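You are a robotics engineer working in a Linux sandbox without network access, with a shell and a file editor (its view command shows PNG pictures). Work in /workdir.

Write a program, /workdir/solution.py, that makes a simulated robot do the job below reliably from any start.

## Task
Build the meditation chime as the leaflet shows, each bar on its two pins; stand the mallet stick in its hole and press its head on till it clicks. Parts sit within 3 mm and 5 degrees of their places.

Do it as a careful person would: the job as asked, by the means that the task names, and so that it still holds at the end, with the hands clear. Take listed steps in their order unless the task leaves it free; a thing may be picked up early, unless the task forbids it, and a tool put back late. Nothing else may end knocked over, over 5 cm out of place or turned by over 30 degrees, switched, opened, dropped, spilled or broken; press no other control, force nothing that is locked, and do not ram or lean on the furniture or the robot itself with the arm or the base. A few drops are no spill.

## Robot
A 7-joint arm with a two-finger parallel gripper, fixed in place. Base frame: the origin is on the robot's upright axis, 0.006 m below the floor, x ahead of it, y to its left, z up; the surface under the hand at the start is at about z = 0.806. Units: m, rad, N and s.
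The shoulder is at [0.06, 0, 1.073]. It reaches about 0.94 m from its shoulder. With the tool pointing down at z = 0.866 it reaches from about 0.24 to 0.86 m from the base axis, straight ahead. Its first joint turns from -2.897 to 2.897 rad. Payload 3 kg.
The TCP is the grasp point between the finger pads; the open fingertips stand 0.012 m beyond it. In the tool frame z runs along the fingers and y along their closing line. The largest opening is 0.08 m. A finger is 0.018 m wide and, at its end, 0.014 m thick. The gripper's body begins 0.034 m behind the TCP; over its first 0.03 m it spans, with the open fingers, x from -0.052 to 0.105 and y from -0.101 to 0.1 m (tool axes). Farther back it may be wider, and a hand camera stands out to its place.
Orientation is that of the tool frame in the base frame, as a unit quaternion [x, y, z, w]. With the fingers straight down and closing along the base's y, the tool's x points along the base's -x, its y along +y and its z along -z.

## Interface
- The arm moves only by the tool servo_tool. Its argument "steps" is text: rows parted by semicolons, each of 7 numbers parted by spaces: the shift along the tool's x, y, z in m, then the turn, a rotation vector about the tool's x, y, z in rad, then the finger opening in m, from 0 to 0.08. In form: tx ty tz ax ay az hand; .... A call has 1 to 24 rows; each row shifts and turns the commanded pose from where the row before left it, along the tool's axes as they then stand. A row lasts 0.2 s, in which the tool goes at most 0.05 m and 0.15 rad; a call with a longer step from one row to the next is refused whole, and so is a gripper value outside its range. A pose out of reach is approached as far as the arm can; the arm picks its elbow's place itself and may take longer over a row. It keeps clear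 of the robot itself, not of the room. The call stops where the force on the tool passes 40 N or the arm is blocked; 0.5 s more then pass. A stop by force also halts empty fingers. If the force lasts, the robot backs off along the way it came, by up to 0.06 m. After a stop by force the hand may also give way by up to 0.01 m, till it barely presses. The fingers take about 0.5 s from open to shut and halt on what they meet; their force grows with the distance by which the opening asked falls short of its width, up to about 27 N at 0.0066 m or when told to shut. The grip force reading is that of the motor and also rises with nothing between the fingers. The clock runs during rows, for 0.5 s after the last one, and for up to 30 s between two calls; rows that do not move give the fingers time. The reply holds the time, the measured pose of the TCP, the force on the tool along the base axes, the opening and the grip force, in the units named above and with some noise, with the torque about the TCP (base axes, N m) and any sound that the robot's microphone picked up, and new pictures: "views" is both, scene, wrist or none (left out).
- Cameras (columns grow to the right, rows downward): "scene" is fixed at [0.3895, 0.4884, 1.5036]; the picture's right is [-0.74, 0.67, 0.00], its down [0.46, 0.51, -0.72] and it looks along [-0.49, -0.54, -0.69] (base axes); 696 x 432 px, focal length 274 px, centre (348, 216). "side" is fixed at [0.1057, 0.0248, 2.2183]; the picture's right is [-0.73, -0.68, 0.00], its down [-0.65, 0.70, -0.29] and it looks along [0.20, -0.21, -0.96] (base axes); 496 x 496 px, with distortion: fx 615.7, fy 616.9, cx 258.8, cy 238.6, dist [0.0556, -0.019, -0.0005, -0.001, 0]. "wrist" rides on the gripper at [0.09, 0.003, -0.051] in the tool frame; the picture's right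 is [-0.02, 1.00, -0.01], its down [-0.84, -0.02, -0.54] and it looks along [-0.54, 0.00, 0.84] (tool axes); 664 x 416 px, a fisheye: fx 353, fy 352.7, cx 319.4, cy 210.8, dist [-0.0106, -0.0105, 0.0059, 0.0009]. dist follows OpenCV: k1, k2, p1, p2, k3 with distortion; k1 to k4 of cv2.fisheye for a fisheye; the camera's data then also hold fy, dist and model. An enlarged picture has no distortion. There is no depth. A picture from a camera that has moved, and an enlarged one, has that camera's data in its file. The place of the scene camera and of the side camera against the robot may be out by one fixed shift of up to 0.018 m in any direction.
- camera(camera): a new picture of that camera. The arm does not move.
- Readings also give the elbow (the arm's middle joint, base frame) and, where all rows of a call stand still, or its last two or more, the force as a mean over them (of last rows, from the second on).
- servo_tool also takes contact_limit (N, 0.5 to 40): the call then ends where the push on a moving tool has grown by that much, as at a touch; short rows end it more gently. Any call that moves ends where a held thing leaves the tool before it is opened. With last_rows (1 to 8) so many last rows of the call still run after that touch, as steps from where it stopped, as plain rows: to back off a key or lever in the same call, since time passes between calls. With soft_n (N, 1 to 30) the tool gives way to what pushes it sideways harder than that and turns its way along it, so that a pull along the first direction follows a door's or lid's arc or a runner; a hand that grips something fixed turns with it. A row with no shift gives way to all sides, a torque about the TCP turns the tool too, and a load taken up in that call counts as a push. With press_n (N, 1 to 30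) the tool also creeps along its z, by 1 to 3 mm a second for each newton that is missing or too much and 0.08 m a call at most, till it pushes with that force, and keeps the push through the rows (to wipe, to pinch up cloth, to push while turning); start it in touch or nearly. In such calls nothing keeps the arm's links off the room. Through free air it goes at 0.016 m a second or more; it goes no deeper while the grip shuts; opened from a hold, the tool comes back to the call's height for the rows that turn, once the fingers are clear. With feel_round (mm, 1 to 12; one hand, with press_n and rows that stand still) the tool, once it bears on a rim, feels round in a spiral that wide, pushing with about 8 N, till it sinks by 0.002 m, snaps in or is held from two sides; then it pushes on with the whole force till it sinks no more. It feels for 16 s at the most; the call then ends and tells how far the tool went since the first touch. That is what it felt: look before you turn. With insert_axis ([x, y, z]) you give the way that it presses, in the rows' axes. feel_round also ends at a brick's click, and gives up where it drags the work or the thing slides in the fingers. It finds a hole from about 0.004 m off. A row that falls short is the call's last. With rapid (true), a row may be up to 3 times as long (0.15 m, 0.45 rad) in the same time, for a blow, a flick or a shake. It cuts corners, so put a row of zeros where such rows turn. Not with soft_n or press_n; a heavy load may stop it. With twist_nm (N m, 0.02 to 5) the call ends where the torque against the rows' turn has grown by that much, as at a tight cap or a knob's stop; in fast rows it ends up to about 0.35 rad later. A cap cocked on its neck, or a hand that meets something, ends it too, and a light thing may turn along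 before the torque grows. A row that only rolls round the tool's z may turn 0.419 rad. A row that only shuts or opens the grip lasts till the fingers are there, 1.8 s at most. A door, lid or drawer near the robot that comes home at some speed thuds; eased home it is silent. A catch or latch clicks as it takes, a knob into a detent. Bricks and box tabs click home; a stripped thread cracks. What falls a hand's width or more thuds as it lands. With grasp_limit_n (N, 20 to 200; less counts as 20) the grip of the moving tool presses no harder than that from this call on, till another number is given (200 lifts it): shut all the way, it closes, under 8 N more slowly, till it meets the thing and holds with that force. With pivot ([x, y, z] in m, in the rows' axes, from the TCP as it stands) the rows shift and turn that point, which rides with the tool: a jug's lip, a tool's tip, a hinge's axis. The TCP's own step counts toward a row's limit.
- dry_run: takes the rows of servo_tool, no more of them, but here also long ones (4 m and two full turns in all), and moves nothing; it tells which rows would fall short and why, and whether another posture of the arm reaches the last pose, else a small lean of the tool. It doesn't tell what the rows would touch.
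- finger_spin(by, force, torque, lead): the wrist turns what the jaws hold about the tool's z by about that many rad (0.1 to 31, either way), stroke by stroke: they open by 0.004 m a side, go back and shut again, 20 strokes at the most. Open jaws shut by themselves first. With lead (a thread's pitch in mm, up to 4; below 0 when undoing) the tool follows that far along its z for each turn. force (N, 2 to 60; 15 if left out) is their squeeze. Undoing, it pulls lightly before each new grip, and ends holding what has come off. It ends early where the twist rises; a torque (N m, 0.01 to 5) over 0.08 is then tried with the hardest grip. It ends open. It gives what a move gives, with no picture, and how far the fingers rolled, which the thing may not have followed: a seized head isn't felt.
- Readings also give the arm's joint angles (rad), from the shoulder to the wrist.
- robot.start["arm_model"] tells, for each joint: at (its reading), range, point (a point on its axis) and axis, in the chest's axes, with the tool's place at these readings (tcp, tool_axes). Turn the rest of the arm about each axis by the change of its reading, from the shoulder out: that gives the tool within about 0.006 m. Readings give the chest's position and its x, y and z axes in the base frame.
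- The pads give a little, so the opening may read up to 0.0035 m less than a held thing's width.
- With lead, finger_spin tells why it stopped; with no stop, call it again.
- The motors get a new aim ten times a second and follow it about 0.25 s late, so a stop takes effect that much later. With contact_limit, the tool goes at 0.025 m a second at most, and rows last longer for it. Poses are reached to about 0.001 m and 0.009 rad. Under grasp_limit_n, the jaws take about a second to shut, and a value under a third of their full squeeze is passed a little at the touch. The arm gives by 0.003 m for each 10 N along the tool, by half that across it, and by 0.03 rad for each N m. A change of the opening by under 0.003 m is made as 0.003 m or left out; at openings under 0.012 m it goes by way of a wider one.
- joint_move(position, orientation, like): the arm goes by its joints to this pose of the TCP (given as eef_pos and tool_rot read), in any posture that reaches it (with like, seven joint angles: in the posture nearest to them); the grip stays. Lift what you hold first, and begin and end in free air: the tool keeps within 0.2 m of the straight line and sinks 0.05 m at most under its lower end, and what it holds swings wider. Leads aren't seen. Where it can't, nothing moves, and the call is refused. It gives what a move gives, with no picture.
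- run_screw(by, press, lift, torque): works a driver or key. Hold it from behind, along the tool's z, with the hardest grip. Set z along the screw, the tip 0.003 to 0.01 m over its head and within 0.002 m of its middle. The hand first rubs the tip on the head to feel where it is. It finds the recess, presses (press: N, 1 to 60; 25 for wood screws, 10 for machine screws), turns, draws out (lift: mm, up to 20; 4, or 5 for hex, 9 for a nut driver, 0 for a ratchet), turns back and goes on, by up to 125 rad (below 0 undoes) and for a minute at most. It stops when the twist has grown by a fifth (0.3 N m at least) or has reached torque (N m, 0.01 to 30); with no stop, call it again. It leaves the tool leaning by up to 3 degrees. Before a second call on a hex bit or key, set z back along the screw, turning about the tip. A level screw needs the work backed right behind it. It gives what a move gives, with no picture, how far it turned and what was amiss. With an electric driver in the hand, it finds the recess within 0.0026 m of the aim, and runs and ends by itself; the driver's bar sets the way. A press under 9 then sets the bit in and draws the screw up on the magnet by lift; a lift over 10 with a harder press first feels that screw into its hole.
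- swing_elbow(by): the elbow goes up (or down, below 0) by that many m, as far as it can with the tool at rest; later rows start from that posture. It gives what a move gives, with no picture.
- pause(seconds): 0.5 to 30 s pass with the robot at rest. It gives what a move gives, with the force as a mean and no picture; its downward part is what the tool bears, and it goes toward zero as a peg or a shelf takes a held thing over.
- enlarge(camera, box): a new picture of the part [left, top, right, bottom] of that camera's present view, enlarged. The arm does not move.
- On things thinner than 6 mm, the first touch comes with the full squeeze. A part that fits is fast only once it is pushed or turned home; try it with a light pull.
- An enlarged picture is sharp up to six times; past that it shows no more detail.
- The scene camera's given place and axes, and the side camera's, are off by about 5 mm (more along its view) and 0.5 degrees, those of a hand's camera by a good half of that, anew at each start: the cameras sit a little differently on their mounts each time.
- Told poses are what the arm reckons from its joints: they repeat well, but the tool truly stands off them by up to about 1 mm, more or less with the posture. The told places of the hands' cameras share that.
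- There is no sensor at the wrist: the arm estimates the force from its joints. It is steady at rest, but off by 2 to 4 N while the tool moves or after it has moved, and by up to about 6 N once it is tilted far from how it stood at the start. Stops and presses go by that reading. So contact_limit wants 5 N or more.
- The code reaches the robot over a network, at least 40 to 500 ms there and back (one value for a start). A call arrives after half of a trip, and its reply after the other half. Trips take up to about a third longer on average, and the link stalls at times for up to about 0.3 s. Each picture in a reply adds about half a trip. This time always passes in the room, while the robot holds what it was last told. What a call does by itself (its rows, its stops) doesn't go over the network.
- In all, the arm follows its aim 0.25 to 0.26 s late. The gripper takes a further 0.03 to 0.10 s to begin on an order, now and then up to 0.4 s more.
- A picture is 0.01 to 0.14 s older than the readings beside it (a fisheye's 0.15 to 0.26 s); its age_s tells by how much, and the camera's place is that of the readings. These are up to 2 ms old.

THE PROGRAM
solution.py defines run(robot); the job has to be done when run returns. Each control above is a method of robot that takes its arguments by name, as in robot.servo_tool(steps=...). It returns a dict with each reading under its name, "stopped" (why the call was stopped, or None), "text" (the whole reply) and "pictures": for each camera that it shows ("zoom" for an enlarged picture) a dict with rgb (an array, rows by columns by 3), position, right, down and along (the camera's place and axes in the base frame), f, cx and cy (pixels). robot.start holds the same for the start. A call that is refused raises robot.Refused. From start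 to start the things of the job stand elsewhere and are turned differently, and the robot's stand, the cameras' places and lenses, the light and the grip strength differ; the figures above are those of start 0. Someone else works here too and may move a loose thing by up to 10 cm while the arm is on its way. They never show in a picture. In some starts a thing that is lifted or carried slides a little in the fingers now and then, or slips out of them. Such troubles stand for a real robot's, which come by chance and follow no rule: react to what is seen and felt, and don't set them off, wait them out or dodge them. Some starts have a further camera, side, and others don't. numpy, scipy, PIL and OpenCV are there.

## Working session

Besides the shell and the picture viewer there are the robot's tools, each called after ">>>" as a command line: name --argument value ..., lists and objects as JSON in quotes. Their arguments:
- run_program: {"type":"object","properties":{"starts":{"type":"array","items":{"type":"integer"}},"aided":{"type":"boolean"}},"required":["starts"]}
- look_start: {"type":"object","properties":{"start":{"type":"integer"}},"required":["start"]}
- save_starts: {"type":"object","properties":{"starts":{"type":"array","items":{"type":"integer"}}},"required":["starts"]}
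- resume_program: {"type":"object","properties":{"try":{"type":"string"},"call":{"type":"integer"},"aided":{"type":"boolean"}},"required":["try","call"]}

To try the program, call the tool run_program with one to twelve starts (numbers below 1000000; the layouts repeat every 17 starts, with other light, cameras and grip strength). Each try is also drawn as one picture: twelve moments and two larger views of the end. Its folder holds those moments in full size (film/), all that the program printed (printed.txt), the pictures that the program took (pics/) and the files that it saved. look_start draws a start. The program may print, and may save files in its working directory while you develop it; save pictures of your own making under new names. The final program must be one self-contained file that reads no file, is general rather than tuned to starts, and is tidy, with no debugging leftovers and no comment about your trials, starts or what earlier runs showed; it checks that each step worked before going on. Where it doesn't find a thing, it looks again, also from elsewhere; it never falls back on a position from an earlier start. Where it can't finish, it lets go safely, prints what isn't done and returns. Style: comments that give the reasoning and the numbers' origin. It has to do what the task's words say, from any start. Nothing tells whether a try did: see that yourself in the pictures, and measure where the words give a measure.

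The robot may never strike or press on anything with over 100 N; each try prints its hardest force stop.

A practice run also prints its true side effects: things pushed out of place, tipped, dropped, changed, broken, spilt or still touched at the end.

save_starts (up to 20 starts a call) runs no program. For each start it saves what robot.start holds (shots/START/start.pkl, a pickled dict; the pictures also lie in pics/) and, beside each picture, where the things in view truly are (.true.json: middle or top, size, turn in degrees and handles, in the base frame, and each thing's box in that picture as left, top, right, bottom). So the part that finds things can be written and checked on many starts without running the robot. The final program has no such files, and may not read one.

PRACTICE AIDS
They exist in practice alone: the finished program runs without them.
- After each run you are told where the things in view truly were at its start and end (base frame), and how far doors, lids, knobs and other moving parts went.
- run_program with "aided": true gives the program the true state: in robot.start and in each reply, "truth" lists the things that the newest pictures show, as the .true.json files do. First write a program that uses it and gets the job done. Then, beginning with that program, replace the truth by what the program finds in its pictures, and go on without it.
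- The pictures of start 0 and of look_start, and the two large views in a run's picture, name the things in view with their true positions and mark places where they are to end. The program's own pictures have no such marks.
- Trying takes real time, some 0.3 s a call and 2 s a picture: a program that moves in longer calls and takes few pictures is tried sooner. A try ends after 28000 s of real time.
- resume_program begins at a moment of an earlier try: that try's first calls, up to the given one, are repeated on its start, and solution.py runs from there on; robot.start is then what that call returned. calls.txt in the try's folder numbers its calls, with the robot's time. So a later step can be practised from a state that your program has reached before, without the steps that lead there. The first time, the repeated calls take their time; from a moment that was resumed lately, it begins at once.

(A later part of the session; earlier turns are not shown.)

View /workdir/v/scenes.png

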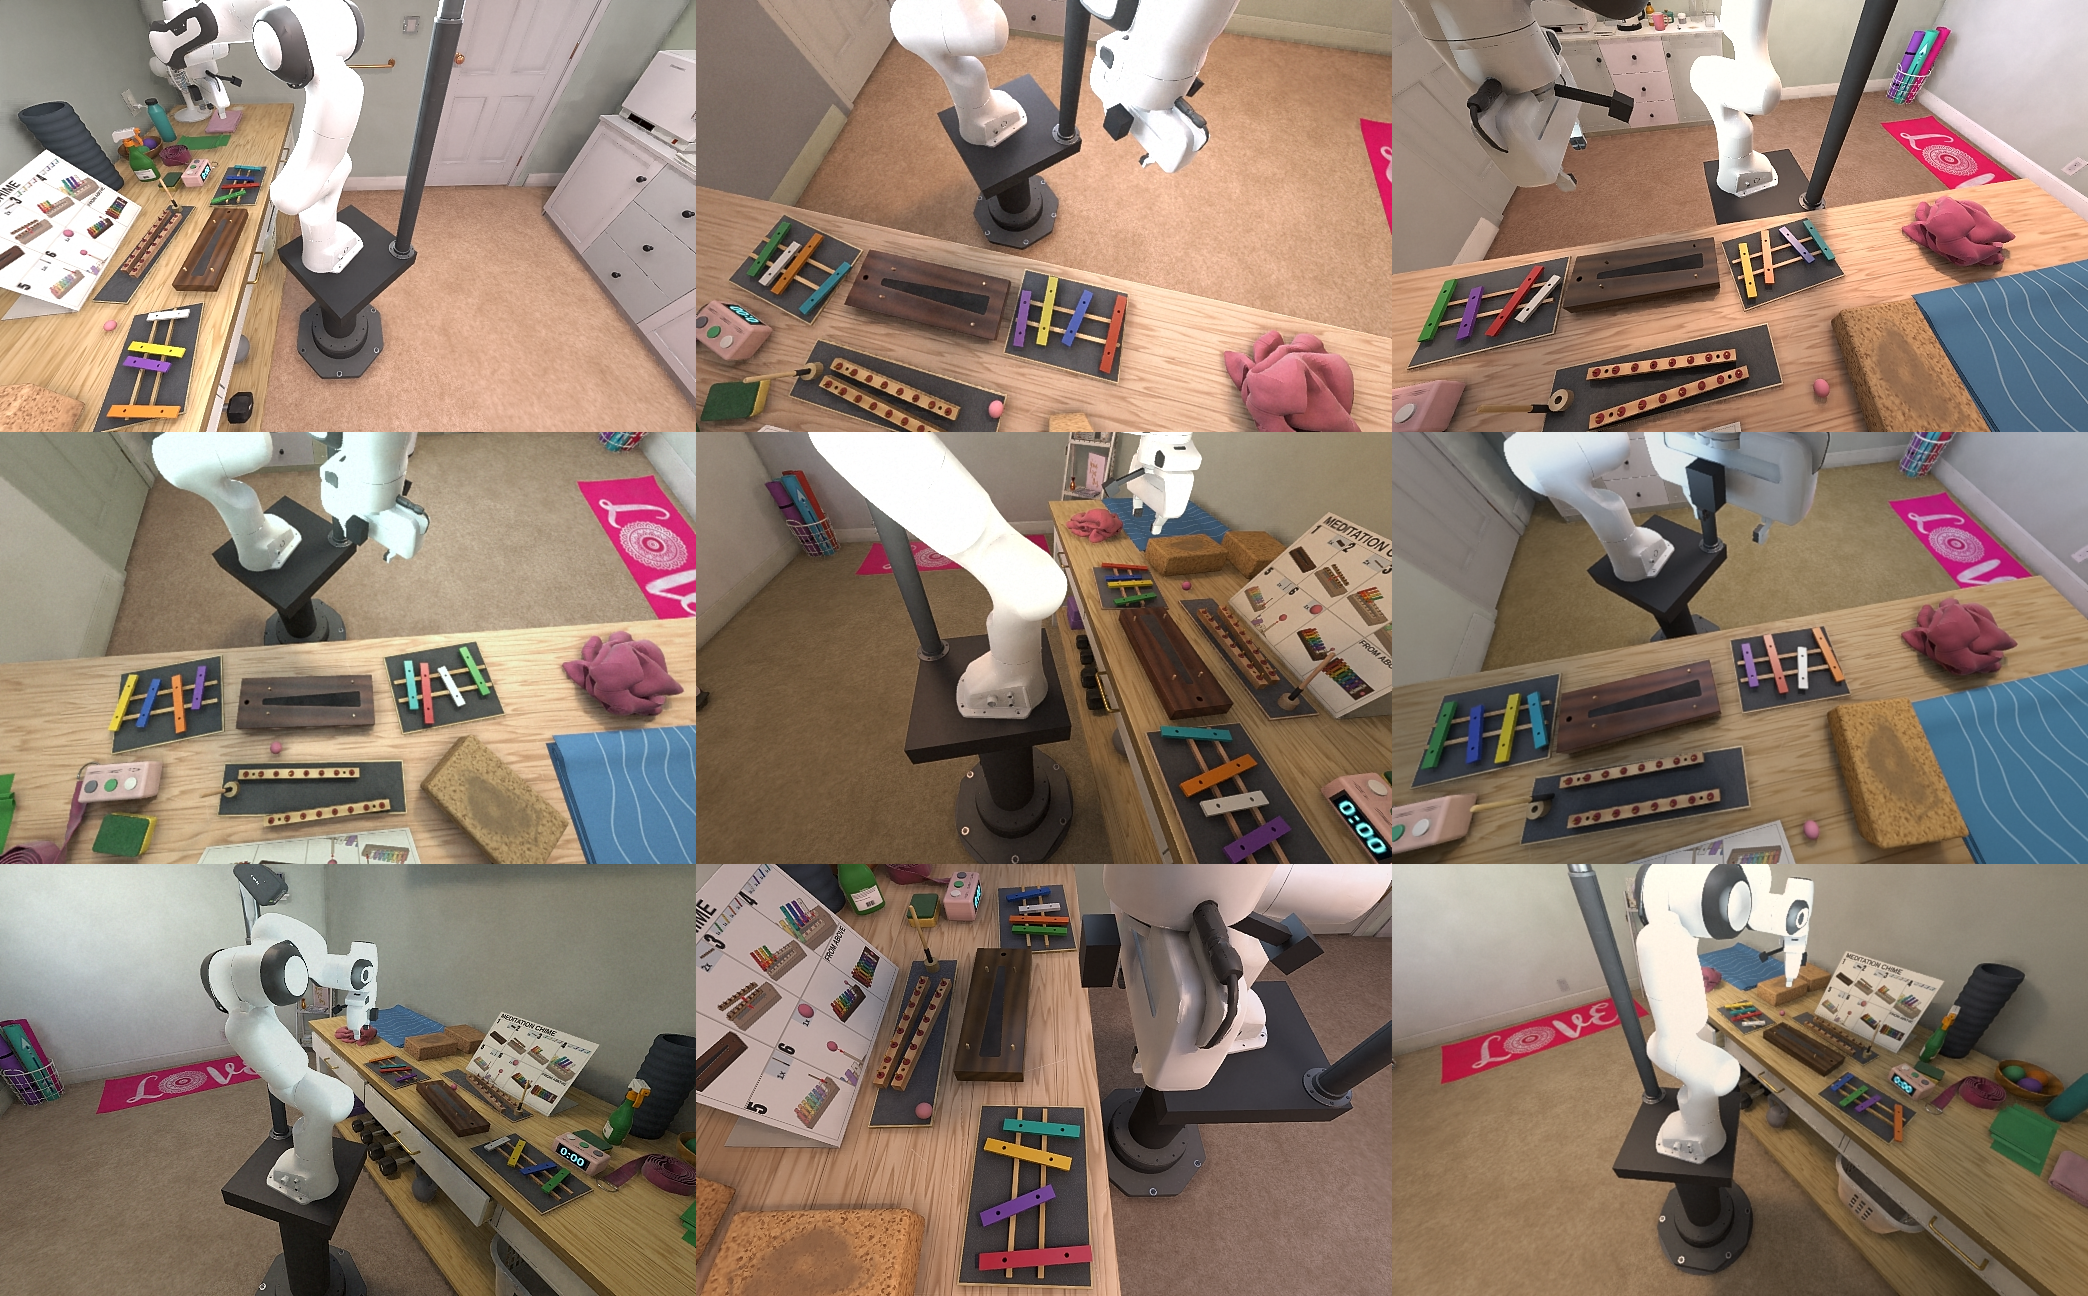

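View /workdir/v/sides.png

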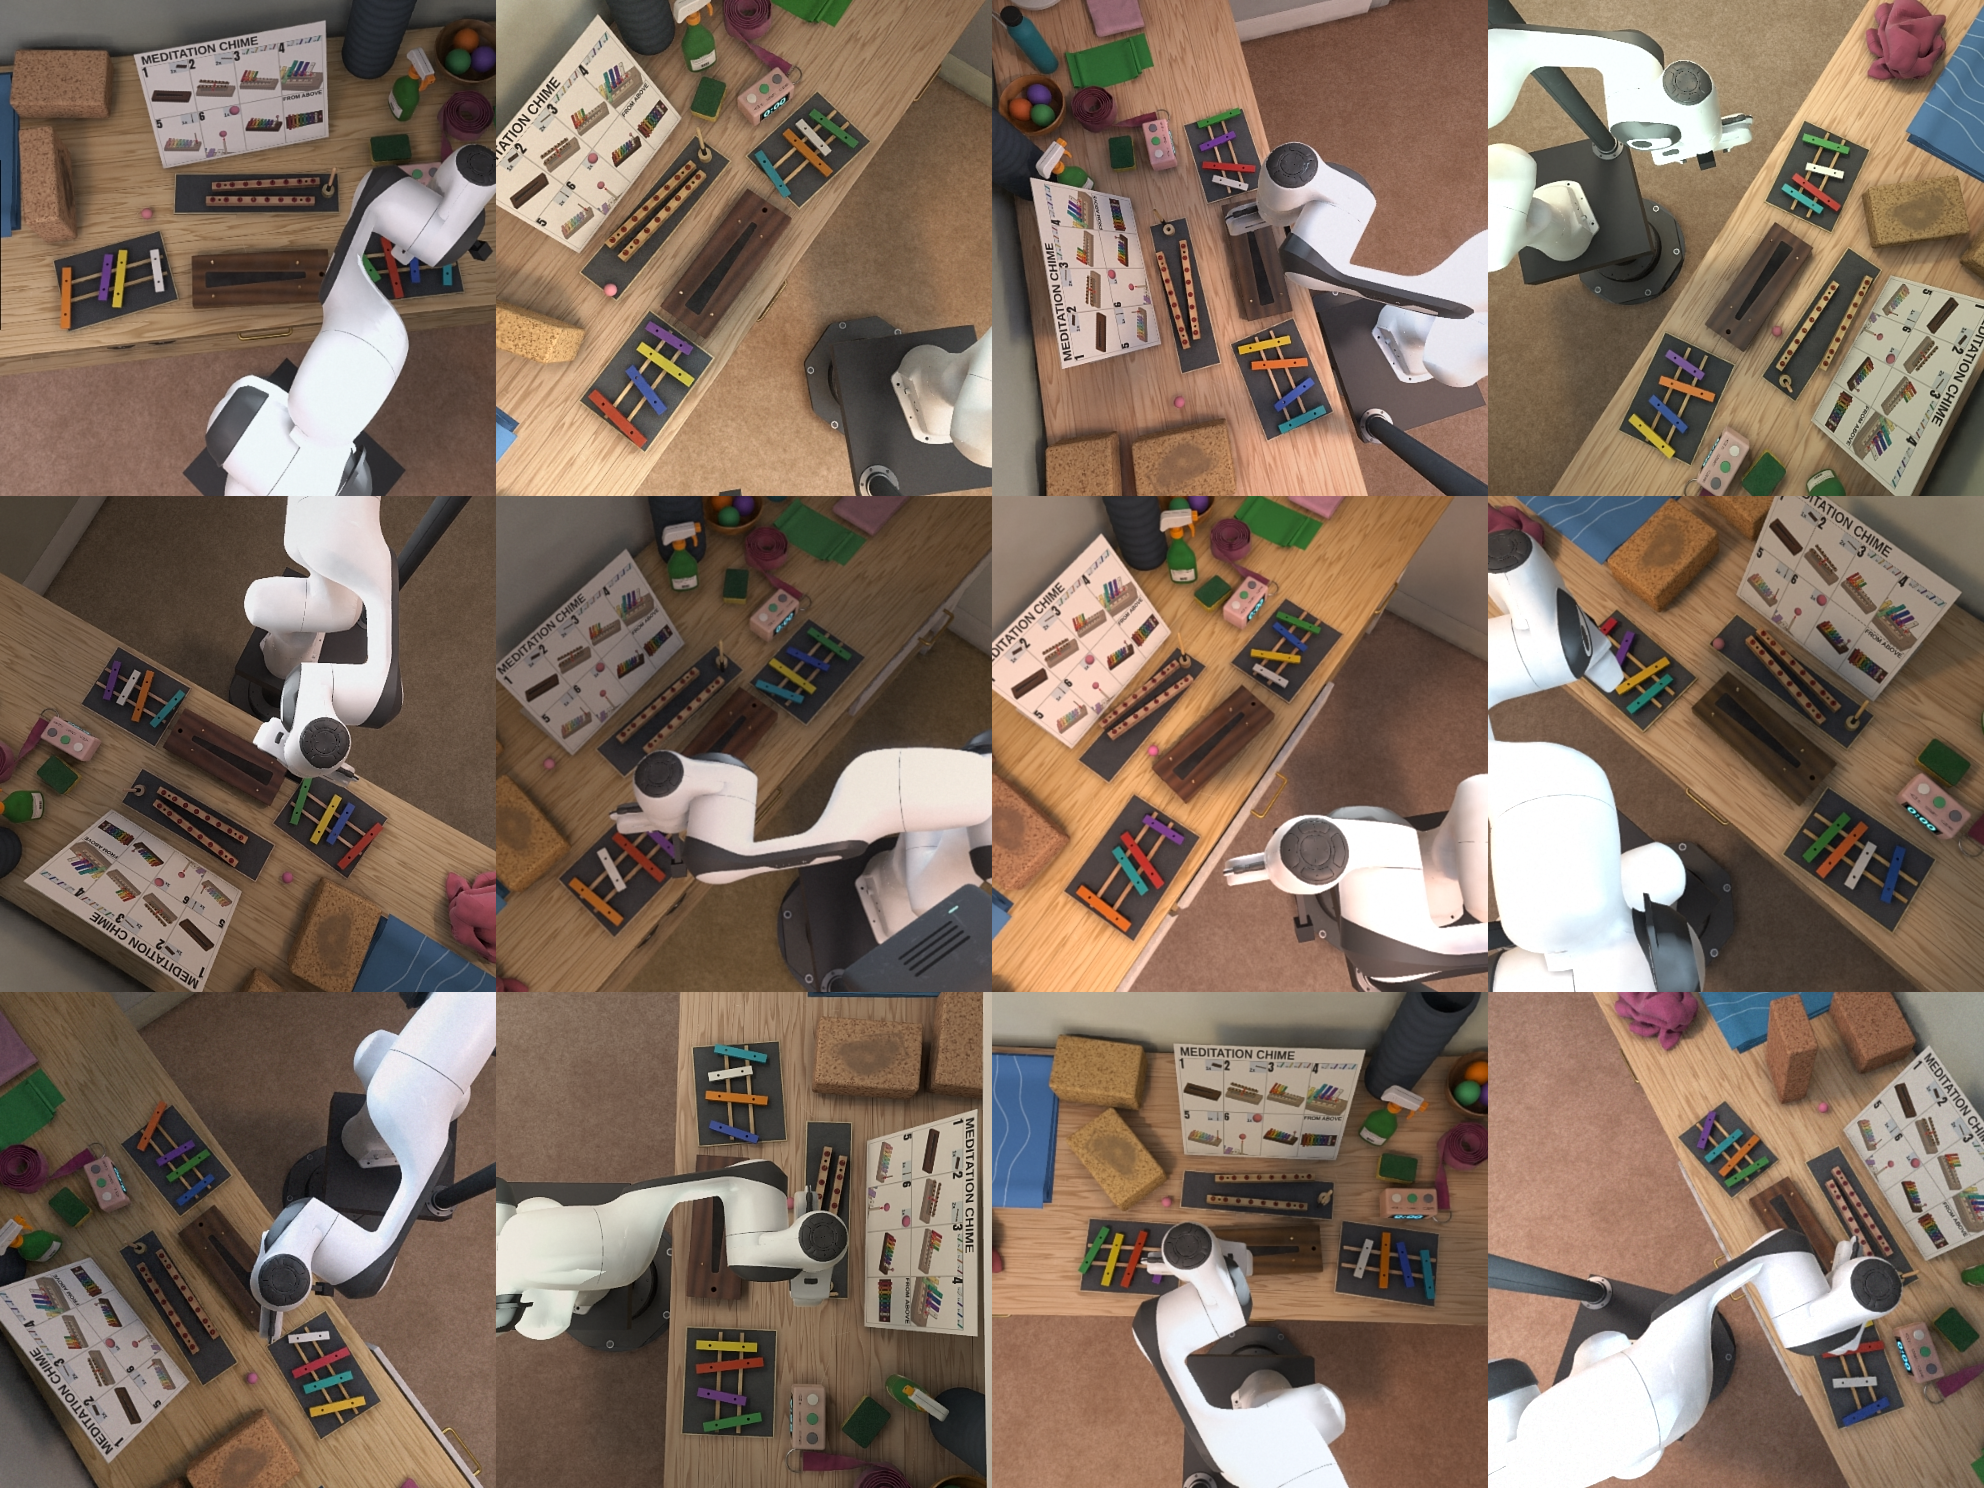

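```bash
cd /workdir && grep -E "=====|chime base|mallet|board|pin bridge" all.txt | sed -n 36,200p | cut -c1-110
cat > solution.py <<'EOF'
import numpy as np, pickle, json
from scipy.spatial.transform import Rotation as Rot
def down(yaw, tilt=0):
    x=np.array([-np.cos(yaw),-np.sin(yaw),0]); z=np.array([0,0,-1.]); R=np.column_stack([x,np.cross(z,x),z])
    return R@Rot.from_rotvec([0,tilt,0]).as_matrix()
def run(robot):
    st=[robot.start]
    print(robot.start.keys())
    T=robot.start['truth']
    print(T)
    def go(p,R,views='none',g=0.08):
        s=st[0]; p0=np.array(s['eef_pos']); R0=Rot.from_quat(s['tool_rot']).as_matrix()
        rv=Rot.from_matrix(R0.T@R).as_rotvec()
        n=int(max(np.linalg.norm(p-p0)/0.045,np.linalg.norm(rv)/0.14))+1
        rows=[]
        for i in range(n):
            Ri=R0@Rot.from_rotvec(rv*i/n).as_matrix()
            rows.append(' '.join('%.5f'%v for v in [*(Ri.T@(p-p0)/n),*(rv/n),g]))
        for i in range(0,n,24):
            st[0]=robot.servo_tool(steps=';'.join(rows[i:i+24]),views=views)
        print(st[0]['text'])
        return st[0]
    things=T if isinstance(T,list) else T['things']
    base=[t for t in things if t['name']=='chime base'][0]
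    c=np.array(base['centre']); a=np.radians(base['yaw']); u=np.array([np.cos(a),np.sin(a),0]); v=np.array([-u[1],u[0],0]); Z=np.array([0,0,1.])
    ya=a+np.pi/2
    go(c+v*0.12+Z*0.3,down(ya,-0.2),'wrist')
    r=robot.enlarge(camera='wrist',box=[120,60,540,330]); print(r['text'], {k:v for k,v in r['pictures']['zoom'].items() if k!='rgb'}, r['pictures']['zoom']['rgb'].shape)
    for b in ([120,60,340,200],[320,60,540,200],[120,190,340,330],[320,190,540,330]):
        r=robot.enlarge(camera='wrist',box=b); print({k:v for k,v in r['pictures']['zoom'].items() if k!='rgb'}, r['pictures']['zoom']['rgb'].shape)
    go(c-v*0.05+Z*0.18,down(ya),'wrist')
    go(c+v*0.05+Z*0.18,down(ya,0.57),'wrist')
    go(c+v*0.14+Z*0.17,down(ya),'wrist')
    robot.enlarge(camera='wrist',box=[0,100,330,310])
    robot.enlarge(camera='wrist',box=[330,100,660,310])
EOF
```

```text
      pin bridge [0.593, -0.009, 0.821] [0.278, 0.018, 0.035] 87.0 0 [0.804, 0.838] {}
      pin bridge [0.644, -0.004, 0.821] [0.278, 0.018, 0.035] -100.0 0 [0.804, 0.838] {}
===== 5 [0.1556, 0.4705, 1.1307] [0.0, 1.0, 0.0, 0.0] ['scene', 'wrist', 'side'] [1.363, -0.243, 0.005, 2.183,
      bar board [0.155, 0.621, 0.804] [0.261, 0.194, 0.016] -49.0 0 [0.796, 0.812] {}
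      chime base [0.411, 0.385, 0.82] [0.332, 0.125, 0.049] -45.0 0 [0.796, 0.845] {}
      mallet head [0.427, 0.801, 0.808] [0.028, 0.027, 0.024] 95.0 0 [0.796, 0.82] {}
      mallet stick [0.637, 0.351, 0.879] [0.011, 0.011, 0.151] 18.0 0 [0.804, 0.955] {}
      pin bridge [0.518, 0.459, 0.821] [0.274, 0.018, 0.034] 131.0 0 [0.804, 0.838] {}
      pin bridge [0.554, 0.522, 0.821] [0.274, 0.018, 0.034] 130.0 0 [0.804, 0.838] {}
===== 6 [0.0842, 0.3671, 1.112] [0.0, 1.0, 0.0, 0.001] ['scene', 'wrist', 'side'] [1.292, -0.604, 0.187, 2.532
      bar board [0.157, 0.683, 0.813] [0.268, 0.203, 0.017] -42.0 0 [0.804, 0.821] {}
      chime base [0.417, 0.451, 0.828] [0.321, 0.121, 0.048] -54.0 0 [0.804, 0.852] {}
      mallet head [0.425, 0.611, 0.816] [0.027, 0.027, 0.024] 128.0 0 [0.804, 0.828] {}
      mallet stick [0.661, 0.497, 0.885] [0.011, 0.011, 0.146] -124.0 0 [0.812, 0.958] {}
      pin bridge [0.544, 0.6, 0.828] [0.264, 0.018, 0.033] 120.0 0 [0.812, 0.845] {}
      pin bridge [0.585, 0.627, 0.828] [0.264, 0.018, 0.033] -55.0 0 [0.812, 0.845] {}
===== 7 [0.3206, 0.2982, 1.1194] [0.0, 1.0, 0.001, -0.001] ['scene', 'wrist', 'side'] [1.19, -0.525, -0.295, 2
      bar board [0.426, 0.367, 0.815] [0.269, 0.182, 0.017] -92.0 0 [0.807, 0.824] {}
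      chime base [0.491, 0.02, 0.831] [0.323, 0.121, 0.048] -93.0 0 [0.807, 0.855] {}
      mallet head [0.603, 0.245, 0.827] [0.027, 0.027, 0.024] 142.0 0 [0.815, 0.839] {}
      mallet stick [0.644, -0.113, 0.888] [0.011, 0.011, 0.147] 77.0 0 [0.815, 0.961] {}
      pin bridge [0.631, 0.069, 0.831] [0.266, 0.018, 0.033] 78.0 0 [0.815, 0.848] {}
      pin bridge [0.67, 0.063, 0.831] [0.266, 0.018, 0.033] -99.0 0 [0.815, 0.848] {}
===== 8 [0.3095, 0.4664, 1.0891] [0.0, 1.0, 0.0, 0.0] ['scene', 'wrist', 'side'] [1.045, -0.07, 0.033, 2.103, 
      bar board [0.142, 0.671, 0.805] [0.268, 0.186, 0.016] -53.0 0 [0.797, 0.813] {}
      bridge board [0.538, 0.539, 0.811] [0.422, 0.11, 0.028] -51.0 0 [0.797, 0.825] {}
      chime base [0.394, 0.424, 0.822] [0.331, 0.125, 0.049] -45.0 0 [0.797, 0.846] {}
      mallet head [0.323, 0.701, 0.809] [0.028, 0.027, 0.024] 51.0 0 [0.797, 0.822] {}
      mallet stick [0.652, 0.399, 0.881] [0.011, 0.011, 0.151] 3.0 0 [0.805, 0.956] {}
      pin bridge [0.514, 0.504, 0.822] [0.273, 0.018, 0.034] 130.0 0 [0.805, 0.839] {}
      pin bridge [0.56, 0.546, 0.822] [0.273, 0.018, 0.034] 130.0 0 [0.805, 0.839] {}
===== 9 [0.5355, 0.0341, 1.0735] [-0.001, 1.0, 0.0, 0.0] ['scene', 'wrist', 'side'] [0.065, -0.211, 0.007, 2.3
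      bridge board [0.621, 0.149, 0.812] [0.404, 0.106, 0.027] -92.0 0 [0.799, 0.826] {}
      chime base [0.375, 0.104, 0.822] [0.317, 0.119, 0.047] -93.0 0 [0.799, 0.846] {}
      mallet head [0.538, 0.161, 0.81] [0.027, 0.026, 0.023] -82.0 0 [0.799, 0.822] {}
      mallet stick [0.618, -0.043, 0.879] [0.011, 0.011, 0.144] 122.0 0 [0.806, 0.951] {}
      pin bridge [0.597, 0.159, 0.823] [0.261, 0.017, 0.033] 79.0 0 [0.806, 0.839] {}
      pin bridge [0.632, 0.138, 0.823] [0.261, 0.017, 0.033] 79.0 0 [0.806, 0.839] {}
===== 10 [0.3699, 0.1533, 1.0626] [0.0, 1.0, 0.0, 0.0] ['scene', 'wrist', 'side'] [0.442, -0.632, 0.017, 2.691
      bar board [0.424, 0.358, 0.817] [0.259, 0.198, 0.018] -93.0 0 [0.808, 0.826] {}
      bridge board [0.599, 0.028, 0.822] [0.417, 0.109, 0.028] -94.0 0 [0.808, 0.836] {}
      chime base [0.439, 0.027, 0.832] [0.327, 0.123, 0.049] -87.0 0 [0.808, 0.857] {}
      mallet head [0.575, 0.275, 0.82] [0.028, 0.027, 0.024] 45.0 0 [0.808, 0.832] {}
      mallet stick [0.565, -0.138, 0.89] [0.011, 0.011, 0.149] 103.0 0 [0.816, 0.965] {}
      pin bridge [0.572, 0.03, 0.833] [0.27, 0.018, 0.034] 86.0 0 [0.816, 0.85] {}
      pin bridge [0.642, 0.008, 0.833] [0.27, 0.018, 0.034] 91.0 0 [0.816, 0.85] {}
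===== 11 [0.3986, 0.2763, 1.0686] [-0.001, 1.0, 0.0, 0.0] ['scene', 'wrist', 'side'] [0.648, -0.328, 0.035, 2.
      bar board [0.537, 0.149, 0.802] [0.238, 0.177, 0.016] -59.0 0 [0.793, 0.81] {}
      chime base [0.34, 0.432, 0.818] [0.329, 0.124, 0.049] -44.0 0 [0.794, 0.842] {}
      mallet head [0.316, 0.821, 0.806] [0.028, 0.027, 0.024] -34.0 0 [0.794, 0.818] {}
      mallet stick [0.598, 0.396, 0.876] [0.011, 0.011, 0.15] 14.0 0 [0.801, 0.951] {}
      pin bridge [0.462, 0.503, 0.818] [0.271, 0.018, 0.034] 130.0 0 [0.801, 0.835] {}
      pin bridge [0.475, 0.549, 0.818] [0.271, 0.018, 0.034] 133.0 0 [0.801, 0.835] {}
===== 12 [0.427, 0.0424, 1.0912] [0.0, 1.0, 0.0, 0.0] ['scene', 'wrist', 'side'] [0.112, -0.572, 0.003, 2.573,
      bar board [0.657, 0.133, 0.799] [0.256, 0.203, 0.017] -55.0 0 [0.79, 0.807] {}
      chime base [0.427, 0.402, 0.814] [0.319, 0.12, 0.047] -33.0 0 [0.79, 0.838] {}
      mallet head [0.562, 0.423, 0.802] [0.027, 0.026, 0.024] -91.0 0 [0.79, 0.814] {}
      mallet stick [0.698, 0.398, 0.871] [0.011, 0.011, 0.145] 146.0 0 [0.798, 0.943] {}
      pin bridge [0.555, 0.534, 0.815] [0.263, 0.017, 0.033] 131.0 0 [0.798, 0.831] {}
      pin bridge [0.572, 0.576, 0.815] [0.263, 0.017, 0.033] 127.0 0 [0.798, 0.831] {}
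===== 13 [0.3353, 0.3505, 1.1119] [-0.001, 1.0, -0.001, 0.0] ['scene', 'wrist', 'side'] [0.894, -0.337, 0.01, 
      bar board [0.495, 0.512, 0.807] [0.242, 0.203, 0.018] -83.0 0 [0.798, 0.816] {}
      chime base [0.534, 0.178, 0.824] [0.355, 0.133, 0.053] -79.0 0 [0.798, 0.851] {}
      mallet head [0.681, 0.435, 0.82] [0.03, 0.029, 0.026] -100.0 0 [0.807, 0.833] {}
      mallet stick [0.756, 0.064, 0.887] [0.012, 0.012, 0.161] -75.0 0 [0.807, 0.968] {}
      pin bridge [0.706, 0.246, 0.825] [0.292, 0.019, 0.037] 88.0 0 [0.807, 0.843] {}
      pin bridge [0.762, 0.231, 0.825] [0.292, 0.019, 0.037] 95.0 0 [0.807, 0.843] {}
===== 14 [0.3308, 0.2987, 1.1364] [0.0, 1.0, 0.0, -0.001] ['scene', 'wrist', 'side'] [0.808, -0.485, 0.021, 2.
      bar board [0.423, 0.5, 0.799] [0.254, 0.199, 0.016] -92.0 0 [0.791, 0.807] {}
      chime base [0.511, 0.171, 0.815] [0.317, 0.119, 0.047] -96.0 0 [0.791, 0.838] {}
      mallet head [0.672, 0.487, 0.803] [0.027, 0.026, 0.023] -44.0 0 [0.791, 0.814] {}
      mallet stick [0.658, 0.005, 0.871] [0.011, 0.011, 0.144] 8.0 0 [0.799, 0.943] {}
      pin bridge [0.62, 0.143, 0.815] [0.261, 0.017, 0.033] 95.0 0 [0.799, 0.831] {}
      pin bridge [0.666, 0.189, 0.815] [0.261, 0.017, 0.033] 95.0 0 [0.799, 0.831] {}
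===== 15 [-0.0701, 0.405, 1.0674] [0.0, 1.0, 0.001, 0.0] ['scene', 'wrist', 'side'] [1.44, -0.401, 0.415, 2.46
      bar board [0.12, 0.677, 0.807] [0.244, 0.192, 0.017] -41.0 0 [0.799, 0.816] {}
      chime base [0.397, 0.459, 0.825] [0.356, 0.134, 0.053] -53.0 0 [0.799, 0.852] {}
      mallet head [0.326, 0.707, 0.82] [0.03, 0.029, 0.026] 157.0 0 [0.807, 0.834] {}
      mallet stick [0.64, 0.495, 0.888] [0.012, 0.012, 0.162] -151.0 0 [0.807, 0.969] {}
      pin bridge [0.5, 0.592, 0.826] [0.293, 0.019, 0.037] 145.0 0 [0.807, 0.844] {}
      pin bridge [0.533, 0.646, 0.826] [0.293, 0.019, 0.037] -45.0 0 [0.807, 0.844] {}
===== 16 [0.4301, -0.2118, 1.1074] [0.0, 1.0, 0.0, 0.0] ['scene', 'wrist', 'side'] [-0.194, -0.414, -0.293, 2.
      bar board [0.463, -0.189, 0.818] [0.247, 0.18, 0.018] -79.0 0 [0.808, 0.827] {}
      chime base [0.49, 0.14, 0.834] [0.346, 0.13, 0.051] -84.0 0 [0.808, 0.86] {}
      mallet head [0.689, 0.337, 0.83] [0.029, 0.029, 0.026] 167.0 0 [0.817, 0.842] {}
      mallet stick [0.664, -0.055, 0.896] [0.012, 0.012, 0.157] 139.0 0 [0.817, 0.974] {}
      pin bridge [0.671, 0.166, 0.835] [0.285, 0.019, 0.036] 81.0 0 [0.817, 0.852] {}
      pin bridge [0.729, 0.212, 0.835] [0.285, 0.019, 0.036] -105.0 0 [0.817, 0.852] {}
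```

>>> run_program --starts '[4]' --aided true

```text
start 4: the program ran to its end; ended at 8 s after 11 calls; force stops 0; side effects: none; picture: runs/002_start4/film.png
truly, at the start (base frame, m): chime base middle [0.421, -0.02, 0.821], turned -92.0 degrees; pin bridge middle [0.593, -0.009, 0.821], turned 87.0 degrees; pin bridge middle [0.644, -0.004, 0.821], turned -100.0 degrees; chime bar middle [0.475, 0.407, 0.817], turned 71.0 degrees; chime bar middle [0.375, -0.311, 0.817], turned 101.0 degrees; chime bar middle [0.453, 0.297, 0.817], turned -94.0 degrees; chime bar middle [0.437, 0.215, 0.817], turned -83.0 degrees; chime bar middle [0.376, -0.232, 0.817], turned -104.0 degrees; chime bar middle [0.445, 0.337, 0.817], turned 84.0 degrees; chime bar middle [0.374, -0.409, 0.817], turned 102.0 degrees; chime bar middle [0.371, -0.358, 0.817], turned 90.0 degrees; mallet stick middle [0.611, -0.194, 0.88], turned 28.0 degrees; mallet head middle [0.638, 0.271, 0.808], turned 164.0 degrees; bar board middle [0.451, 0.311, 0.804], turned -99.0 degrees; bridge board middle [0.621, -0.01, 0.81], turned -93.0 degrees
truly, at the end (base frame, m): chime base middle [0.421, -0.02, 0.821], turned -92.0 degrees; pin bridge middle [0.593, -0.009, 0.821], turned 87.0 degrees; pin bridge middle [0.644, -0.004, 0.821], turned -100.0 degrees; chime bar middle [0.475, 0.407, 0.817], turned 71.0 degrees; chime bar middle [0.375, -0.311, 0.817], turned 101.0 degrees; chime bar middle [0.453, 0.297, 0.817], turned -94.0 degrees; chime bar middle [0.437, 0.215, 0.817], turned -83.0 degrees; chime bar middle [0.376, -0.232, 0.817], turned -104.0 degrees; chime bar middle [0.445, 0.337, 0.817], turned 84.0 degrees; chime bar middle [0.374, -0.409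, 0.817], turned 102.0 degrees; chime bar middle [0.371, -0.358, 0.817], turned 90.0 degrees; mallet stick middle [0.611, -0.194, 0.88], turned 28.0 degrees; mallet head middle [0.638, 0.271, 0.808], turned 164.0 degrees; bridge board middle [0.621, -0.01, 0.81], turned -93.0 degrees; chime leaflet middle [0.804, -0.039, 0.928], turned -95.0 degrees; middle bench drawer middle [0.517, -0.025, 0.664], slid to 0.0 (shut 0.0, open 0.36)
truly, parts that move: add key slides from 0 (shut) to 2 (open) mm: -0 at the start, -0 to -0 on the way, -0 at the end; middle bench drawer slides from 0 (shut) to 360 (open) mm: 0 at the start, 0 to 0 on the way, 0 at the end
 'right': array([0.089 , 0.9959, 0.0167]), 'down': array([ 0.6657, -0.072 ,  0.7428]), 'along': array([ 0.7409, -0.055 , -0.6693]), 'f': 440.5, 'cx': 331.4, 'cy': 352.3, 'age_s': 0.209} (664, 664, 3)
{'position': array([ 0.4411, -0.0217,  1.1512]), 'right': array([0.0891, 0.9959, 0.0165]), 'down': array([ 0.6655, -0.0719,  0.743 ]), 'along': array([ 0.741 , -0.0552, -0.6691]), 'f': 846.4, 'cx': 637.0, 'cy': 562.3, 'age_s': 0.196} (664, 664, 3)
{'position': array([ 0.441 , -0.0217,  1.1512]), 'right': array([0.089 , 0.9959, 0.0164]), 'down': array([ 0.6654, -0.0718,  0.7431]), 'along': array([ 0.7412, -0.0553, -0.669 ]), 'f': 845.9, 'cx': 25.6, 'cy': 562.4, 'age_s': 0.193} (664, 664, 3)
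{'position': array([ 0.441 , -0.0216,  1.1512]), 'right': array([0.089 , 0.9959, 0.0164]), 'down': array([ 0.6654, -0.0717,  0.7432]), 'along': array([ 0.7412, -0.0552, -0.6689]), 'f': 866.6, 'cx': 637.1, 'cy': 167.9, 'age_s': 0.224} (664, 664, 3)
{'position': array([ 0.441 , -0.0216,  1.1512]), 'right': array([0.0889, 0.9959, 0.0164]), 'down': array([ 0.6654, -0.0717,  0.7432]), 'along': array([ 0.7412, -0.0552, -0.6689]), 'f': 865.6, 'cx': 25.8, 'cy': 168.1, 'age_s': 0.221} (664, 664, 3)
time: 4.2
eef_pos: [0.3716, -0.0178, 1.0006]
tool_rot: [0.018, 1.0, 0.0, 0.003]
force: [1.4, -0.1, 0.3]
moment: [0.08, 0.17, 0.1]
finger_gap: 0.08
finger_force: 0.0
joint angles: [0.168, -0.695, -0.244, 2.887, -0.194, 0.939, 0.131]
elbow: [-0.075, -0.043, 1.3671]
joints allow a turn about the tool's z of: [2.967, -4.538]
chest position: [-0.0, -0.0001, 1.073]
chest axes: [[1.0, 0.0, -0.0001], [0.0, 1.0, 0.0001], [0.0001, -0.0001, 1.0]]
time: 5.8
eef_pos: [0.4718, -0.0213, 1.0015]
tool_rot: [0.016, 0.959, 0.003, -0.282]
force: [-3.1, -1.6, -1.3]
moment: [0.05, -0.25, -0.01]
finger_gap: 0.08
finger_force: 0.0
joint angles: [0.25, 0.035, -0.3, 2.176, -0.002, 1.504, -0.017]
elbow: [0.1529, -0.0011, 1.3859]
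joints allow a turn about the tool's z of: [2.094, -3.491]
chest position: [-0.0003, -0.0, 1.073]
chest axes: [[1.0, 0.0, 0.0002], [0.0, 1.0, 0.0], [-0.0002, 0.0, 1.0]]
time: 7.4
eef_pos: [0.5601, -0.0256, 0.9906]
tool_rot: [0.017, 1.0, 0.001, -0.002]
force: [-0.3, 0.7, -1.2]
moment: [-0.14, -0.05, -0.14]
finger_gap: 0.08
finger_force: 0.0
joint angles: [0.241, -0.035, -0.293, 2.33, -0.01, 0.85, -0.009]
elbow: [0.132, -0.007, 1.392]
joints allow a turn about the tool's z of: [1.92, -3.491]
chest position: [-0.0001, -0.0, 1.073]
chest axes: [[1.0, 0.0, 0.0], [0.0, 1.0, 0.0], [0.0, 0.0, 1.0]]
```

```bash
cd /workdir && ls -R runs/002_start4; cat runs/002_start4/calls.txt | cut -c1-200; head -c 6000 runs/002_start4/printed.txt | cut -c1-600
```

```text
runs/002_start4:
calls.txt
film
film.png
pics
printed.txt
solution.py

runs/002_start4/film:
00_0s.png
01_0s.png
02_0s.png
03_6s.png
04_6s.png
05_6s.png
06_6s.png
07_6s.png
08_6s.png
09_8s.png
10_8s.png
11_8s.png

runs/002_start4/pics:
000_scene.json
000_scene.png
000_side.json
000_side.png
000_wrist.json
000_wrist.png
001_wrist.json
001_wrist.png
002_zoom.json
002_zoom.png
003_zoom.json
003_zoom.png
004_zoom.json
004_zoom.png
005_zoom.json
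005_zoom.png
006_zoom.json
006_zoom.png
007_wrist.json
007_wrist.png
008_wrist.json
008_wrist.png
010_wrist.json
010_wrist.png
011_zoom.json
011_zoom.png
012_zoom.json
012_zoom.png
1 1.9 s servo_tool
2 2.0 s enlarge
3 2.2 s enlarge
4 2.3 s enlarge
5 2.4 s enlarge
6 2.5 s enlarge
7 4.2 s servo_tool
8 5.8 s servo_tool
9 7.4 s servo_tool
10 7.6 s enlarge
11 7.7 s enlarge
dict_keys(['stopped', 'text', 'time', 'eef_pos', 'tool_rot', 'force', 'moment', 'finger_gap', 'finger_force', 'joint angles', 'elbow', 'chest position', 'chest axes', 'truth', 'pictures', 'arm_model'])
[{'name': 'chime base', 'centre': [0.421, -0.02, 0.821], 'size': [0.337, 0.127, 0.05], 'yaw': -92.0, 'tilt': 0, 'foot_top_z': [0.795, 0.846]}, {'name': 'pin bridge', 'centre': [0.593, -0.009, 0.821], 'size': [0.278, 0.018, 0.035], 'yaw': 87.0, 'tilt': 0, 'foot_top_z': [0.804, 0.838]}, {'name': 'pin bridge', 'centre': [0.644, -0.004, 0.821], 'size': [0.278, 0.018, 0.035], 'yaw': -100.0, 'tilt': 0, 'foot_top_z': [0.804, 0.838]}, {'name': 'chime bar', 'centre': [0.475, 0.407, 0.817], 'size': [0.02, 0.157, 0.008], 'yaw': 71.0, 'tilt': 0, 'foot_top_z': [0.813, 0.822]}, {'name': 'chime bar', 'centre
time: 1.9
eef_pos: [0.5405, -0.0249, 1.1207]
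tool_rot: [0.018, 0.995, -0.001, 0.099]
force: [0.5, 0.8, -0.7]
moment: [0.13, 0.07, 0.05]
finger_gap: 0.08
finger_force: 0.1
joint angles: [0.232, -0.353, -0.264, 2.358, -0.113, 0.929, 0.07]
elbow: [0.0319, -0.0289, 1.397]
joints allow a turn about the tool's z of: [2.094, -4.363]
chest position: [-0.0001, -0.0, 1.073]
chest axes: [[1.0, -0.0001, 0.0], [0.0001, 1.0, 0.0], [0.0, 0.0, 1.0]]
1.28 times; it has an f, cx and cy of its own {'position': array([ 0.4411, -0.0219,  1.1513]), 'right': array([0.089 , 0.9959, 0.0167]), 'down': array([ 0.6657, -0.072 ,  0.7428]), 'along': array([ 0.7409, -0.055 , -0.6693]), 'f': 440.5, 'cx': 331.4, 'cy': 352.3, 'age_s': 0.209} (664, 664, 3)
{'position': array([ 0.4411, -0.0217,  1.1512]), 'right': array([0.0891, 0.9959, 0.0165]), 'down': array([ 0.6655, -0.0719,  0.743 ]), 'along': array([ 0.741 , -0.0552, -0.6691]), 'f': 846.4, 'cx': 637.0, 'cy': 562.3, 'age_s': 0.196} (664, 664, 3)
{'position': array([ 0.441 , -0.0217,  1.1512]), 'right': array([0.089 , 0.9959, 0.0164]), 'down': array([ 0.6654, -0.0718,  0.7431]), 'along': array([ 0.7412, -0.0553, -0.669 ]), 'f': 845.9, 'cx': 25.6, 'cy': 562.4, 'age_s': 0.193} (664, 664, 3)
{'position': array([ 0.441 , -0.0216,  1.1512]), 'right': array([0.089 , 0.9959, 0.0164]), 'down': array([ 0.6654, -0.0717,  0.7432]), 'along': array([ 0.7412, -0.0552, -0.6689]), 'f': 866.6, 'cx': 637.1, 'cy': 167.9, 'age_s': 0.224} (664, 664, 3)
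{'position': array([ 0.441 , -0.0216,  1.1512]), 'right': array([0.0889, 0.9959, 0.0164]), 'down': array([ 0.6654, -0.0717,  0.7432]), 'along': array([ 0.7412, -0.0552, -0.6689]), 'f': 865.6, 'cx': 25.8, 'cy': 168.1, 'age_s': 0.221} (664, 664, 3)
time: 4.2
eef_pos: [0.3716, -0.0178, 1.0006]
tool_rot: [0.018, 1.0, 0.0, 0.003]
force: [1.4, -0.1, 0.3]
moment: [0.08, 0.17, 0.1]
finger_gap: 0.08
finger_force: 0.0
joint angles: [0.168, -0.695, -0.244, 2.887, -0.194, 0.939, 0.131]
elbow: [-0.075, -0.043, 1.3671]
joints allow a turn about the tool's z of: [2.967, -4.538]
chest position: [-0.0, -0.0001, 1.073]
chest axes: [[1.0, 0.0, -0.0001], [0.0, 1.0, 0.0001], [0.0001, -0.0001, 1.0]]
time: 5.8
eef_pos: [0.4718, -0.0213, 1.0015]
tool_rot: [0.016, 0.959, 0.003, -0.282]
force: [-3.1, -1.6, -1.3]
moment: [0.05, -0.25, -0.01]
finger_gap: 0.08
finger_force: 0.0
joint angles: [0.25, 0.035, -0.3, 2.176, -0.002, 1.504, -0.017]
elbow: [0.1529, -0.0011, 1.3859]
joints allow a turn about the tool's z of: [2.094, -3.491]
chest position: [-0.0003, -0.0, 1.073]
chest axes: [[1.0, 0.0, 0.0002], [0.0, 1.0, 0.0], [-0.0002, 0.0, 1.0]]
time: 7.4
eef_pos: [0.5601, -0.0256, 0.9906]
tool_rot: [0.017, 1.0, 0.001, -0.002]
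force: [-0.3, 0.7, -1.2]
moment: [-0.14, -0.05, -0.14]
finger_gap: 0.08
finger_force: 0.0
joint angles: [0.241, -0.035, -0.293, 2.33, -0.01, 0.85, -0.009]
elbow: [0.132, -0.007, 1.392]
joints allow a turn about the tool's z of: [1.92, -3.491]
chest position: [-0.0001, -0.0, 1.073]
chest axes: [[1.0, 0.0, 0.0], [0.0, 1.0, 0.0], [0.0, 0.0, 1.0]]
```

```bash
cd /workdir && cat > tile.py <<'EOF'
import sys,cv2,numpy as np
# usage: tile.py out ncols scale files...
out,n,sc=sys.argv[1],int(sys.argv[2]),float(sys.argv[3])
ims=[]
for f in sys.argv[4:]:
    im=cv2.imread(f)
    if im is None: continue
    im=cv2.resize(im,None,fx=sc,fy=sc,interpolation=cv2.INTER_AREA if sc<1 else cv2.INTER_CUBIC)
    cv2.putText(im,f.split('/')[-1][:-4],(3,14),0,0.5,(0,255,255),1); ims.append(im)
h=max(i.shape[0] for i in ims);w=max(i.shape[1] for i in ims)
ims=[cv2.copyMakeBorder(i,0,h-i.shape[0],0,w-i.shape[1],0) for i in ims]
while len(ims)%n: ims.append(ims[0]*0)
cv2.imwrite(out,np.vstack([np.hstack(ims[i:i+n]) for i in range(0,len(ims),n)]))
EOF
P=runs/002_start4/pics; python3 tile.py v/a.png 2 1 $P/00[3456]_zoom.png; python3 tile.py v/b.png 2 1 $P/001_wrist.png $P/00[78]_wrist.png $P/010_wrist.png;  python3 tile.py v/c.png 2 1 $P/01[12]_zoom.png
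```

```text
(no output)
```

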